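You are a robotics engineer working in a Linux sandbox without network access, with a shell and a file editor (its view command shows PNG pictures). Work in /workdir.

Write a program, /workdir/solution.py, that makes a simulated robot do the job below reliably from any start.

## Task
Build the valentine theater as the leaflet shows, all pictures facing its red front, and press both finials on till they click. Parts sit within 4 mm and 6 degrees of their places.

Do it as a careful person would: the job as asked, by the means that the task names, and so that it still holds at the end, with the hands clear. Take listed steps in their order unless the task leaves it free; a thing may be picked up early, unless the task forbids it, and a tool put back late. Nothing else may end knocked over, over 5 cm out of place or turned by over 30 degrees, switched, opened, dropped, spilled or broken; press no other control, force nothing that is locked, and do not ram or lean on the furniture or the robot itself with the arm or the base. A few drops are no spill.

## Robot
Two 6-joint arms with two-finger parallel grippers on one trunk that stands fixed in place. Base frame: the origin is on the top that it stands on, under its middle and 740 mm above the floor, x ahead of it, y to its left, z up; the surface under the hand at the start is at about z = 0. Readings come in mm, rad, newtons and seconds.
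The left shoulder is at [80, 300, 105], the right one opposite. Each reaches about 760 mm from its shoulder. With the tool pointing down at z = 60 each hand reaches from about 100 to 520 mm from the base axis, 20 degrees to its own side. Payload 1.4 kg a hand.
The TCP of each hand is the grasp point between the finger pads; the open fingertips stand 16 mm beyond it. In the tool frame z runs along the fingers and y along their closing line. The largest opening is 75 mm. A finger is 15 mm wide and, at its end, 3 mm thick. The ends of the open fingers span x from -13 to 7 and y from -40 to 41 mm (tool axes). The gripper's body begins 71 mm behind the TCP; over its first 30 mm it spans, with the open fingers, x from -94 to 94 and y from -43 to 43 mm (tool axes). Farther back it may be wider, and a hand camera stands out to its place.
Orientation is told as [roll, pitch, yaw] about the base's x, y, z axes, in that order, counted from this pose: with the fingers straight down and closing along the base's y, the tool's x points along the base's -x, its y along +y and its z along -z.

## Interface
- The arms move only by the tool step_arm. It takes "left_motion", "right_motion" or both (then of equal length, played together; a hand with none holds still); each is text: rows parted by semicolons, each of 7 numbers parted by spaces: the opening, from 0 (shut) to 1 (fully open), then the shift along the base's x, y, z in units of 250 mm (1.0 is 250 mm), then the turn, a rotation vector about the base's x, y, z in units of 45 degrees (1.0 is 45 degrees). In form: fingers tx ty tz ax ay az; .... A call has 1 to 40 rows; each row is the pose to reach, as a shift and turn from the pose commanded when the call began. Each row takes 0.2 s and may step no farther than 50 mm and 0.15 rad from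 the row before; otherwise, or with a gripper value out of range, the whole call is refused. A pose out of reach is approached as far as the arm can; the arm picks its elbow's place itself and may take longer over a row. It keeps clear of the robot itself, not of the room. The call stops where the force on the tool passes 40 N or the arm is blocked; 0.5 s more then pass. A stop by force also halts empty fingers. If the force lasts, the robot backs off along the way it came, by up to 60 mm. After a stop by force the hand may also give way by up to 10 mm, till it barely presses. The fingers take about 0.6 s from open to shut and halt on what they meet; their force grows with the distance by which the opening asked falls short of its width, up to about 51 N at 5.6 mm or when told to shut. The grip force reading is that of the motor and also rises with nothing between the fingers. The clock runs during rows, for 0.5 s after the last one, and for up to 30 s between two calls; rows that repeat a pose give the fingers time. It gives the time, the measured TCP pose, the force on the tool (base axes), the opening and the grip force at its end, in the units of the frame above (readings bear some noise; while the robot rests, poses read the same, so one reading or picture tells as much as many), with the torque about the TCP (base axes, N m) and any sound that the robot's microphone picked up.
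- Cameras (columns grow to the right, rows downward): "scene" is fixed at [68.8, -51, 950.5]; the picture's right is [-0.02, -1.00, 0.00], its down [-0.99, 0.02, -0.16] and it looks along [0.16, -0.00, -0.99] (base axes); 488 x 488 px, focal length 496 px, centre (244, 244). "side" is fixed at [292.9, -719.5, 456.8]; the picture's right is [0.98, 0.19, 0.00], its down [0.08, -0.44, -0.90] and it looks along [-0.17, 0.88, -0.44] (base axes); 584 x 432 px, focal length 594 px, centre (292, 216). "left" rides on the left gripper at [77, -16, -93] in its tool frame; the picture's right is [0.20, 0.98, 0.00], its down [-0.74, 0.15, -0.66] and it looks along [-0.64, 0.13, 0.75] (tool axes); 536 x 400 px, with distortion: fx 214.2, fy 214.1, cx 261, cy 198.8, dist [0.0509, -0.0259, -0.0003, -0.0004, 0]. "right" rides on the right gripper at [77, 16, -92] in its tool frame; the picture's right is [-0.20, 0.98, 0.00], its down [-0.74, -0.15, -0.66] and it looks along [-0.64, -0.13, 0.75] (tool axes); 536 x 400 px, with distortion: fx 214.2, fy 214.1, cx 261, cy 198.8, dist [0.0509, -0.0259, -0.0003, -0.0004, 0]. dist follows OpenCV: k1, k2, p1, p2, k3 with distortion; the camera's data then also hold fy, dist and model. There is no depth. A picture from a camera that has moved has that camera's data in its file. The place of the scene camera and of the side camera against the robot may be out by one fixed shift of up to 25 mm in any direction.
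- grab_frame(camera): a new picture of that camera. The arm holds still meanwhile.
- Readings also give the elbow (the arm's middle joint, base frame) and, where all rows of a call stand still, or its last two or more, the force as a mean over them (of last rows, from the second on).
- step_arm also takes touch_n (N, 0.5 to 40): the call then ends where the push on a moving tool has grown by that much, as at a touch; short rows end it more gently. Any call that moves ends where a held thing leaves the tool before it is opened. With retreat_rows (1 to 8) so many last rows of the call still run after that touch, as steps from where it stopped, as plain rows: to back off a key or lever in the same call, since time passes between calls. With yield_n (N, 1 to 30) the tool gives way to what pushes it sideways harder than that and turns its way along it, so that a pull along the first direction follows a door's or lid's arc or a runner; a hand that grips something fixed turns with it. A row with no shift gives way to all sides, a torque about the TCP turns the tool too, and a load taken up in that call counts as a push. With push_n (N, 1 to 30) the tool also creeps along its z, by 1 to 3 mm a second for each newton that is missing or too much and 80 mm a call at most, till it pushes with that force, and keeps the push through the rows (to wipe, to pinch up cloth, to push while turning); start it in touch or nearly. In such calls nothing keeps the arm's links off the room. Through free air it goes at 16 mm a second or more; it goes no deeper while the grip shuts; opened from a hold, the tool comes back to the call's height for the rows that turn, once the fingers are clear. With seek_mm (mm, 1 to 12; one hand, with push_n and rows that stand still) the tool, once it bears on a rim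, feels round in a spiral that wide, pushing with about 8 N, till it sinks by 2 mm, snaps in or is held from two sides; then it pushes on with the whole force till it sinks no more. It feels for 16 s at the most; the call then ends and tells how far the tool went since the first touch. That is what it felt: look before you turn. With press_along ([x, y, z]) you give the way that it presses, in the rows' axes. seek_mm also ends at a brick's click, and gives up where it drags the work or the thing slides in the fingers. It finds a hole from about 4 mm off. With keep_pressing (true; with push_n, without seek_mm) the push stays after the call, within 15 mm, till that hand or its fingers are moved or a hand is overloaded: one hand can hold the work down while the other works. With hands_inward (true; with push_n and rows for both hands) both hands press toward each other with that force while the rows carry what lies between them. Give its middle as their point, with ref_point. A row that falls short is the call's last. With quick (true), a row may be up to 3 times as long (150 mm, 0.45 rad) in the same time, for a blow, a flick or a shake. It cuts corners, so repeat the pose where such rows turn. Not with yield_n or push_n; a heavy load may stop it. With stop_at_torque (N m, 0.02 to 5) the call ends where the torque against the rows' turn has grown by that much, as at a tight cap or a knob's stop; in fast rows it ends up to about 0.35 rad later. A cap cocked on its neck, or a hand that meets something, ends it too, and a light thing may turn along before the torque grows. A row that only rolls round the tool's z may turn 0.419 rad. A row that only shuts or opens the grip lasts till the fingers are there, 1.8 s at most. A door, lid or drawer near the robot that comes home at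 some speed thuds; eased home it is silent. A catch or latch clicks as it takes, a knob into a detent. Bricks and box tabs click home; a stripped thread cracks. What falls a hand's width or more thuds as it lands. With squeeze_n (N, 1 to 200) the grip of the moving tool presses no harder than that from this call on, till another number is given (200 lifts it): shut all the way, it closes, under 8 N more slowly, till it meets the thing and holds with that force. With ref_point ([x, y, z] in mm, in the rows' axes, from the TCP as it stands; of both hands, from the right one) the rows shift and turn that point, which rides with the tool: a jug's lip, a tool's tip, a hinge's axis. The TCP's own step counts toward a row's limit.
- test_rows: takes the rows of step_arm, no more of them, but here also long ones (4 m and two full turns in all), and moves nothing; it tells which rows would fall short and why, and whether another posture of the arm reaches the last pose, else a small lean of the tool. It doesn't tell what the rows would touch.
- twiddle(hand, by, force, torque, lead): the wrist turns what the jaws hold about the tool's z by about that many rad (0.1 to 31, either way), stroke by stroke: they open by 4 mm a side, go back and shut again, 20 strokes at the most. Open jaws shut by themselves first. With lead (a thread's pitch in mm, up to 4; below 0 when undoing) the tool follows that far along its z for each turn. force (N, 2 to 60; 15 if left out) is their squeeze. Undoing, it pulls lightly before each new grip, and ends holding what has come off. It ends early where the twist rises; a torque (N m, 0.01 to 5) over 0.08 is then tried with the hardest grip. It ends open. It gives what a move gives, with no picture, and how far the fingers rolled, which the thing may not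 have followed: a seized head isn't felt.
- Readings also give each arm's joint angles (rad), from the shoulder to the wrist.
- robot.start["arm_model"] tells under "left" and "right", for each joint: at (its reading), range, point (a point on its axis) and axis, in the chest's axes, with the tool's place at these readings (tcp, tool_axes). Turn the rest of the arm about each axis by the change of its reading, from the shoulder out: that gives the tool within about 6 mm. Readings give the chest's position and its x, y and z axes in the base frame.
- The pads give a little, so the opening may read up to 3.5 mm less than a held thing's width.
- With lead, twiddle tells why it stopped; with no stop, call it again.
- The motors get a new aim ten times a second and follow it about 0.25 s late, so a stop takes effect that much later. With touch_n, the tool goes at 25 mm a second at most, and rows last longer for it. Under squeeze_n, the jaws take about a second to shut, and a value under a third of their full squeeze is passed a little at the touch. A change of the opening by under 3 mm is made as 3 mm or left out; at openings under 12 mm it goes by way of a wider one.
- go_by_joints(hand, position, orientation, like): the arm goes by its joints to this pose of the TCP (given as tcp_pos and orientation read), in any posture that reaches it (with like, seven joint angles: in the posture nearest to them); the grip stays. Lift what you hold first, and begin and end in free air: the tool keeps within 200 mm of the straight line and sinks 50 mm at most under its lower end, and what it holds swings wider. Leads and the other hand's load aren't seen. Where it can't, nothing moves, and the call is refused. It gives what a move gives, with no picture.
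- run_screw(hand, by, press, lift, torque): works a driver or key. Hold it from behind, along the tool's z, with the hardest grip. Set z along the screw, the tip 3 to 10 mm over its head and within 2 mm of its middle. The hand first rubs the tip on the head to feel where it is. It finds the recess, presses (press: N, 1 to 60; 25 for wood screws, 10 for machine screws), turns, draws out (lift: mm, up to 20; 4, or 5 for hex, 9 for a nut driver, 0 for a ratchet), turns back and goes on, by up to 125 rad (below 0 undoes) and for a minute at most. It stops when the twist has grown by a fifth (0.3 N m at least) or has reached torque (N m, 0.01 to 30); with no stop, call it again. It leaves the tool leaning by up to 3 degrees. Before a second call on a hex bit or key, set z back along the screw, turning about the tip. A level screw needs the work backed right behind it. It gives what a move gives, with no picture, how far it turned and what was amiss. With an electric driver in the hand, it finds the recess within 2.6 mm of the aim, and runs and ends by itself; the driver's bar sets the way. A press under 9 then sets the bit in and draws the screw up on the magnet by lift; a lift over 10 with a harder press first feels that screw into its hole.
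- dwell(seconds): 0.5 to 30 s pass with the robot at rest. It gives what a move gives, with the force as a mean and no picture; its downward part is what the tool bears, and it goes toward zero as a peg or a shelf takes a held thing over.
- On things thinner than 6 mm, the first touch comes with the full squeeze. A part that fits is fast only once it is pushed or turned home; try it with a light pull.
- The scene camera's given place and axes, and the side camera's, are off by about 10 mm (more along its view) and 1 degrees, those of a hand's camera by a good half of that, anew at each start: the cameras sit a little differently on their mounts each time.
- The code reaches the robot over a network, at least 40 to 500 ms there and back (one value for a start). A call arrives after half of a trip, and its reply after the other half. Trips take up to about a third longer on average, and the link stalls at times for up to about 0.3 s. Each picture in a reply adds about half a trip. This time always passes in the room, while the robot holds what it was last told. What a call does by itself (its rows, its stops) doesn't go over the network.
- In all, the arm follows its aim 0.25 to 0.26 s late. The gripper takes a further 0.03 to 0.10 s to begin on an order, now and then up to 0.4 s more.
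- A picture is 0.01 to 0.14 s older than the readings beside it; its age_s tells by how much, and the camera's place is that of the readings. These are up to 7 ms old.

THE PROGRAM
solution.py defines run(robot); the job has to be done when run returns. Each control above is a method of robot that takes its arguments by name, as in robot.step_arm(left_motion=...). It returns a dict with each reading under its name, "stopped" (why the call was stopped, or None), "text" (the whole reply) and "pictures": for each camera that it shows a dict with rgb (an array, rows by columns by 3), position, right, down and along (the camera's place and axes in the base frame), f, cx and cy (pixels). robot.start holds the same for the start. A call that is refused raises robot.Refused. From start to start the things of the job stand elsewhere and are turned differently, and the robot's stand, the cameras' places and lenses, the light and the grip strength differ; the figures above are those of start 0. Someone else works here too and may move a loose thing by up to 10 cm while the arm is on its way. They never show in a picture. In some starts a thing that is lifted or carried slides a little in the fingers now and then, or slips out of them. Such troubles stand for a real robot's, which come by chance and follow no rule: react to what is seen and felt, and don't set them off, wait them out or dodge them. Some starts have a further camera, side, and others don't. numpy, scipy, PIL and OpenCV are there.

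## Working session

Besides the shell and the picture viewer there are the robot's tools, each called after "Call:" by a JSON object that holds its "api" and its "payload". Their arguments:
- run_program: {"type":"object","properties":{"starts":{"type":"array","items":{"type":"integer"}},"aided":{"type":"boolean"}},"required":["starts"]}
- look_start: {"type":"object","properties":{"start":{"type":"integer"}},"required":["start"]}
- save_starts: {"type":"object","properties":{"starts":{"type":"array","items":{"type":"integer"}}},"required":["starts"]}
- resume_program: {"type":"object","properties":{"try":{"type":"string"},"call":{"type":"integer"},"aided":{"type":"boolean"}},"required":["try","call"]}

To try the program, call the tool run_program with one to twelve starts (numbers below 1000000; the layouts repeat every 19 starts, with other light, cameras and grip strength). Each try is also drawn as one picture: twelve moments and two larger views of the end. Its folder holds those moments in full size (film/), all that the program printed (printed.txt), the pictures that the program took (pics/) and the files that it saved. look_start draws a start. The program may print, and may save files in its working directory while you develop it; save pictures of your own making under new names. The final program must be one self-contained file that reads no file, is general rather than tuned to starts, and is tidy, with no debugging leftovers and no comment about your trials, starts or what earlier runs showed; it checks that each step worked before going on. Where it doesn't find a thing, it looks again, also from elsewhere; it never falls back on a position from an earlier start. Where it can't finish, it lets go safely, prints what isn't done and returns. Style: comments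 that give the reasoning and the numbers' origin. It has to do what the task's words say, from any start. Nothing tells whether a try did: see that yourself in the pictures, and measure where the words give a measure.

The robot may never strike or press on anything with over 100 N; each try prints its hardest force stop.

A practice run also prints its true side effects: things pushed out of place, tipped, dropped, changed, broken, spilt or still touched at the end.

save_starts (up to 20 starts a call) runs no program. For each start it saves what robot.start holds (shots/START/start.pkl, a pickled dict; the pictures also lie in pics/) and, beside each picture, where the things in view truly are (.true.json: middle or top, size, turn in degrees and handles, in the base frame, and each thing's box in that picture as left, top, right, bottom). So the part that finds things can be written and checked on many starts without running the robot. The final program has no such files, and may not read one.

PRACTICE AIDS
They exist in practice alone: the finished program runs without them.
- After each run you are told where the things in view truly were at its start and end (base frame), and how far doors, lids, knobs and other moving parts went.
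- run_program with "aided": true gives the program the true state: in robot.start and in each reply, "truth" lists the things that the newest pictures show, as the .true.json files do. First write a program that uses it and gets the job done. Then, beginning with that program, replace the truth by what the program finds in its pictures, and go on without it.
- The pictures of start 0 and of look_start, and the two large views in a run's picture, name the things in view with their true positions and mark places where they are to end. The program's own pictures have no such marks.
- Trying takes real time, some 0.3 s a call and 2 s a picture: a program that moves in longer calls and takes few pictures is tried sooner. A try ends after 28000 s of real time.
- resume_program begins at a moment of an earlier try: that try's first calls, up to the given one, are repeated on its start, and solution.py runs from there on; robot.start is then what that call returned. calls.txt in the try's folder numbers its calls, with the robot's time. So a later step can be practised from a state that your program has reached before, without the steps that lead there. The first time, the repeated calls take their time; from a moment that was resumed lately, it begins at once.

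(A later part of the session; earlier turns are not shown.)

View /workdir/runs/039_start173/film.png

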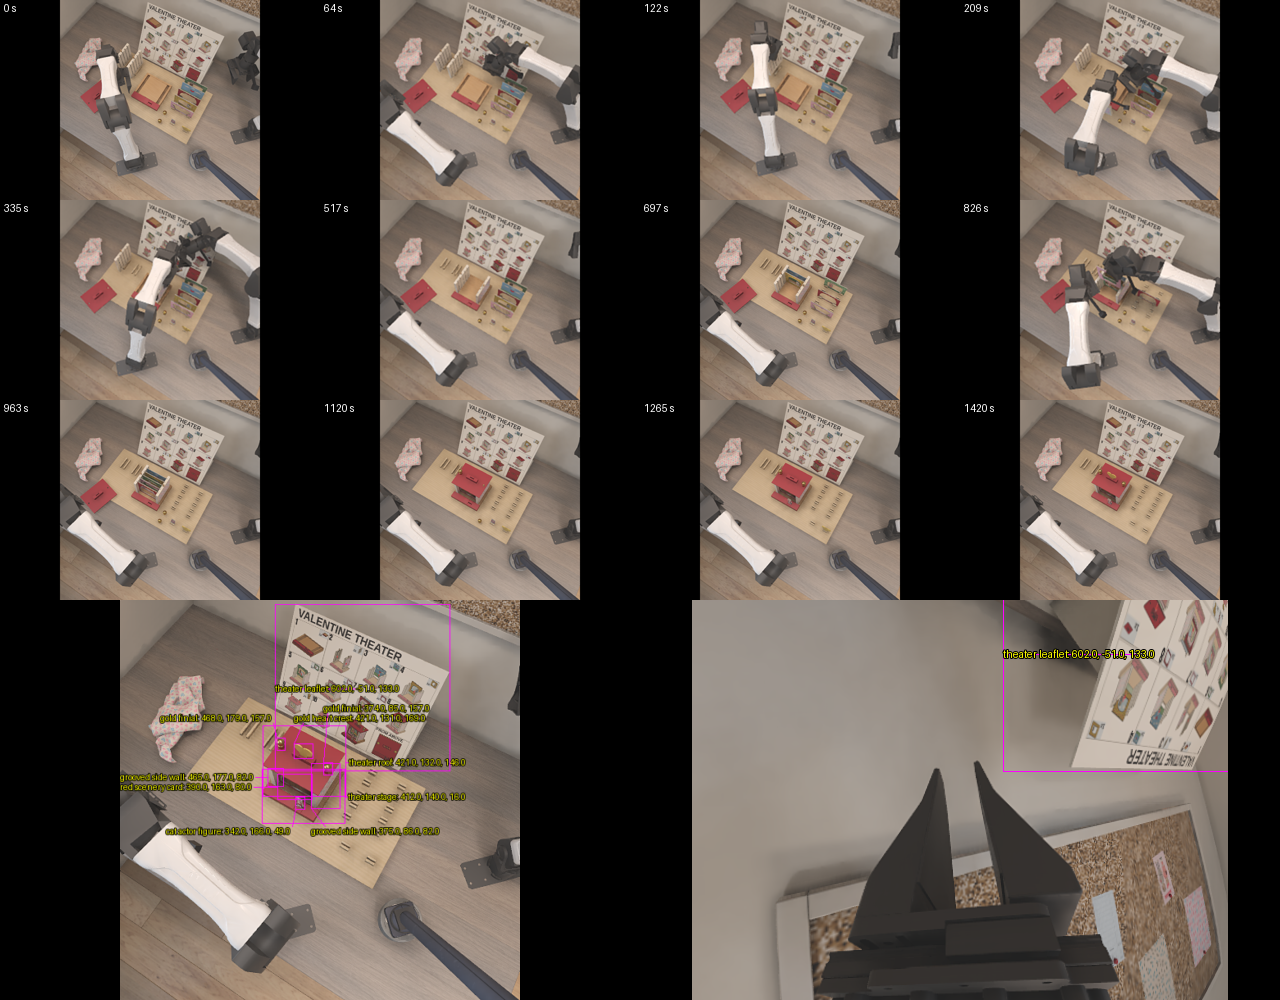

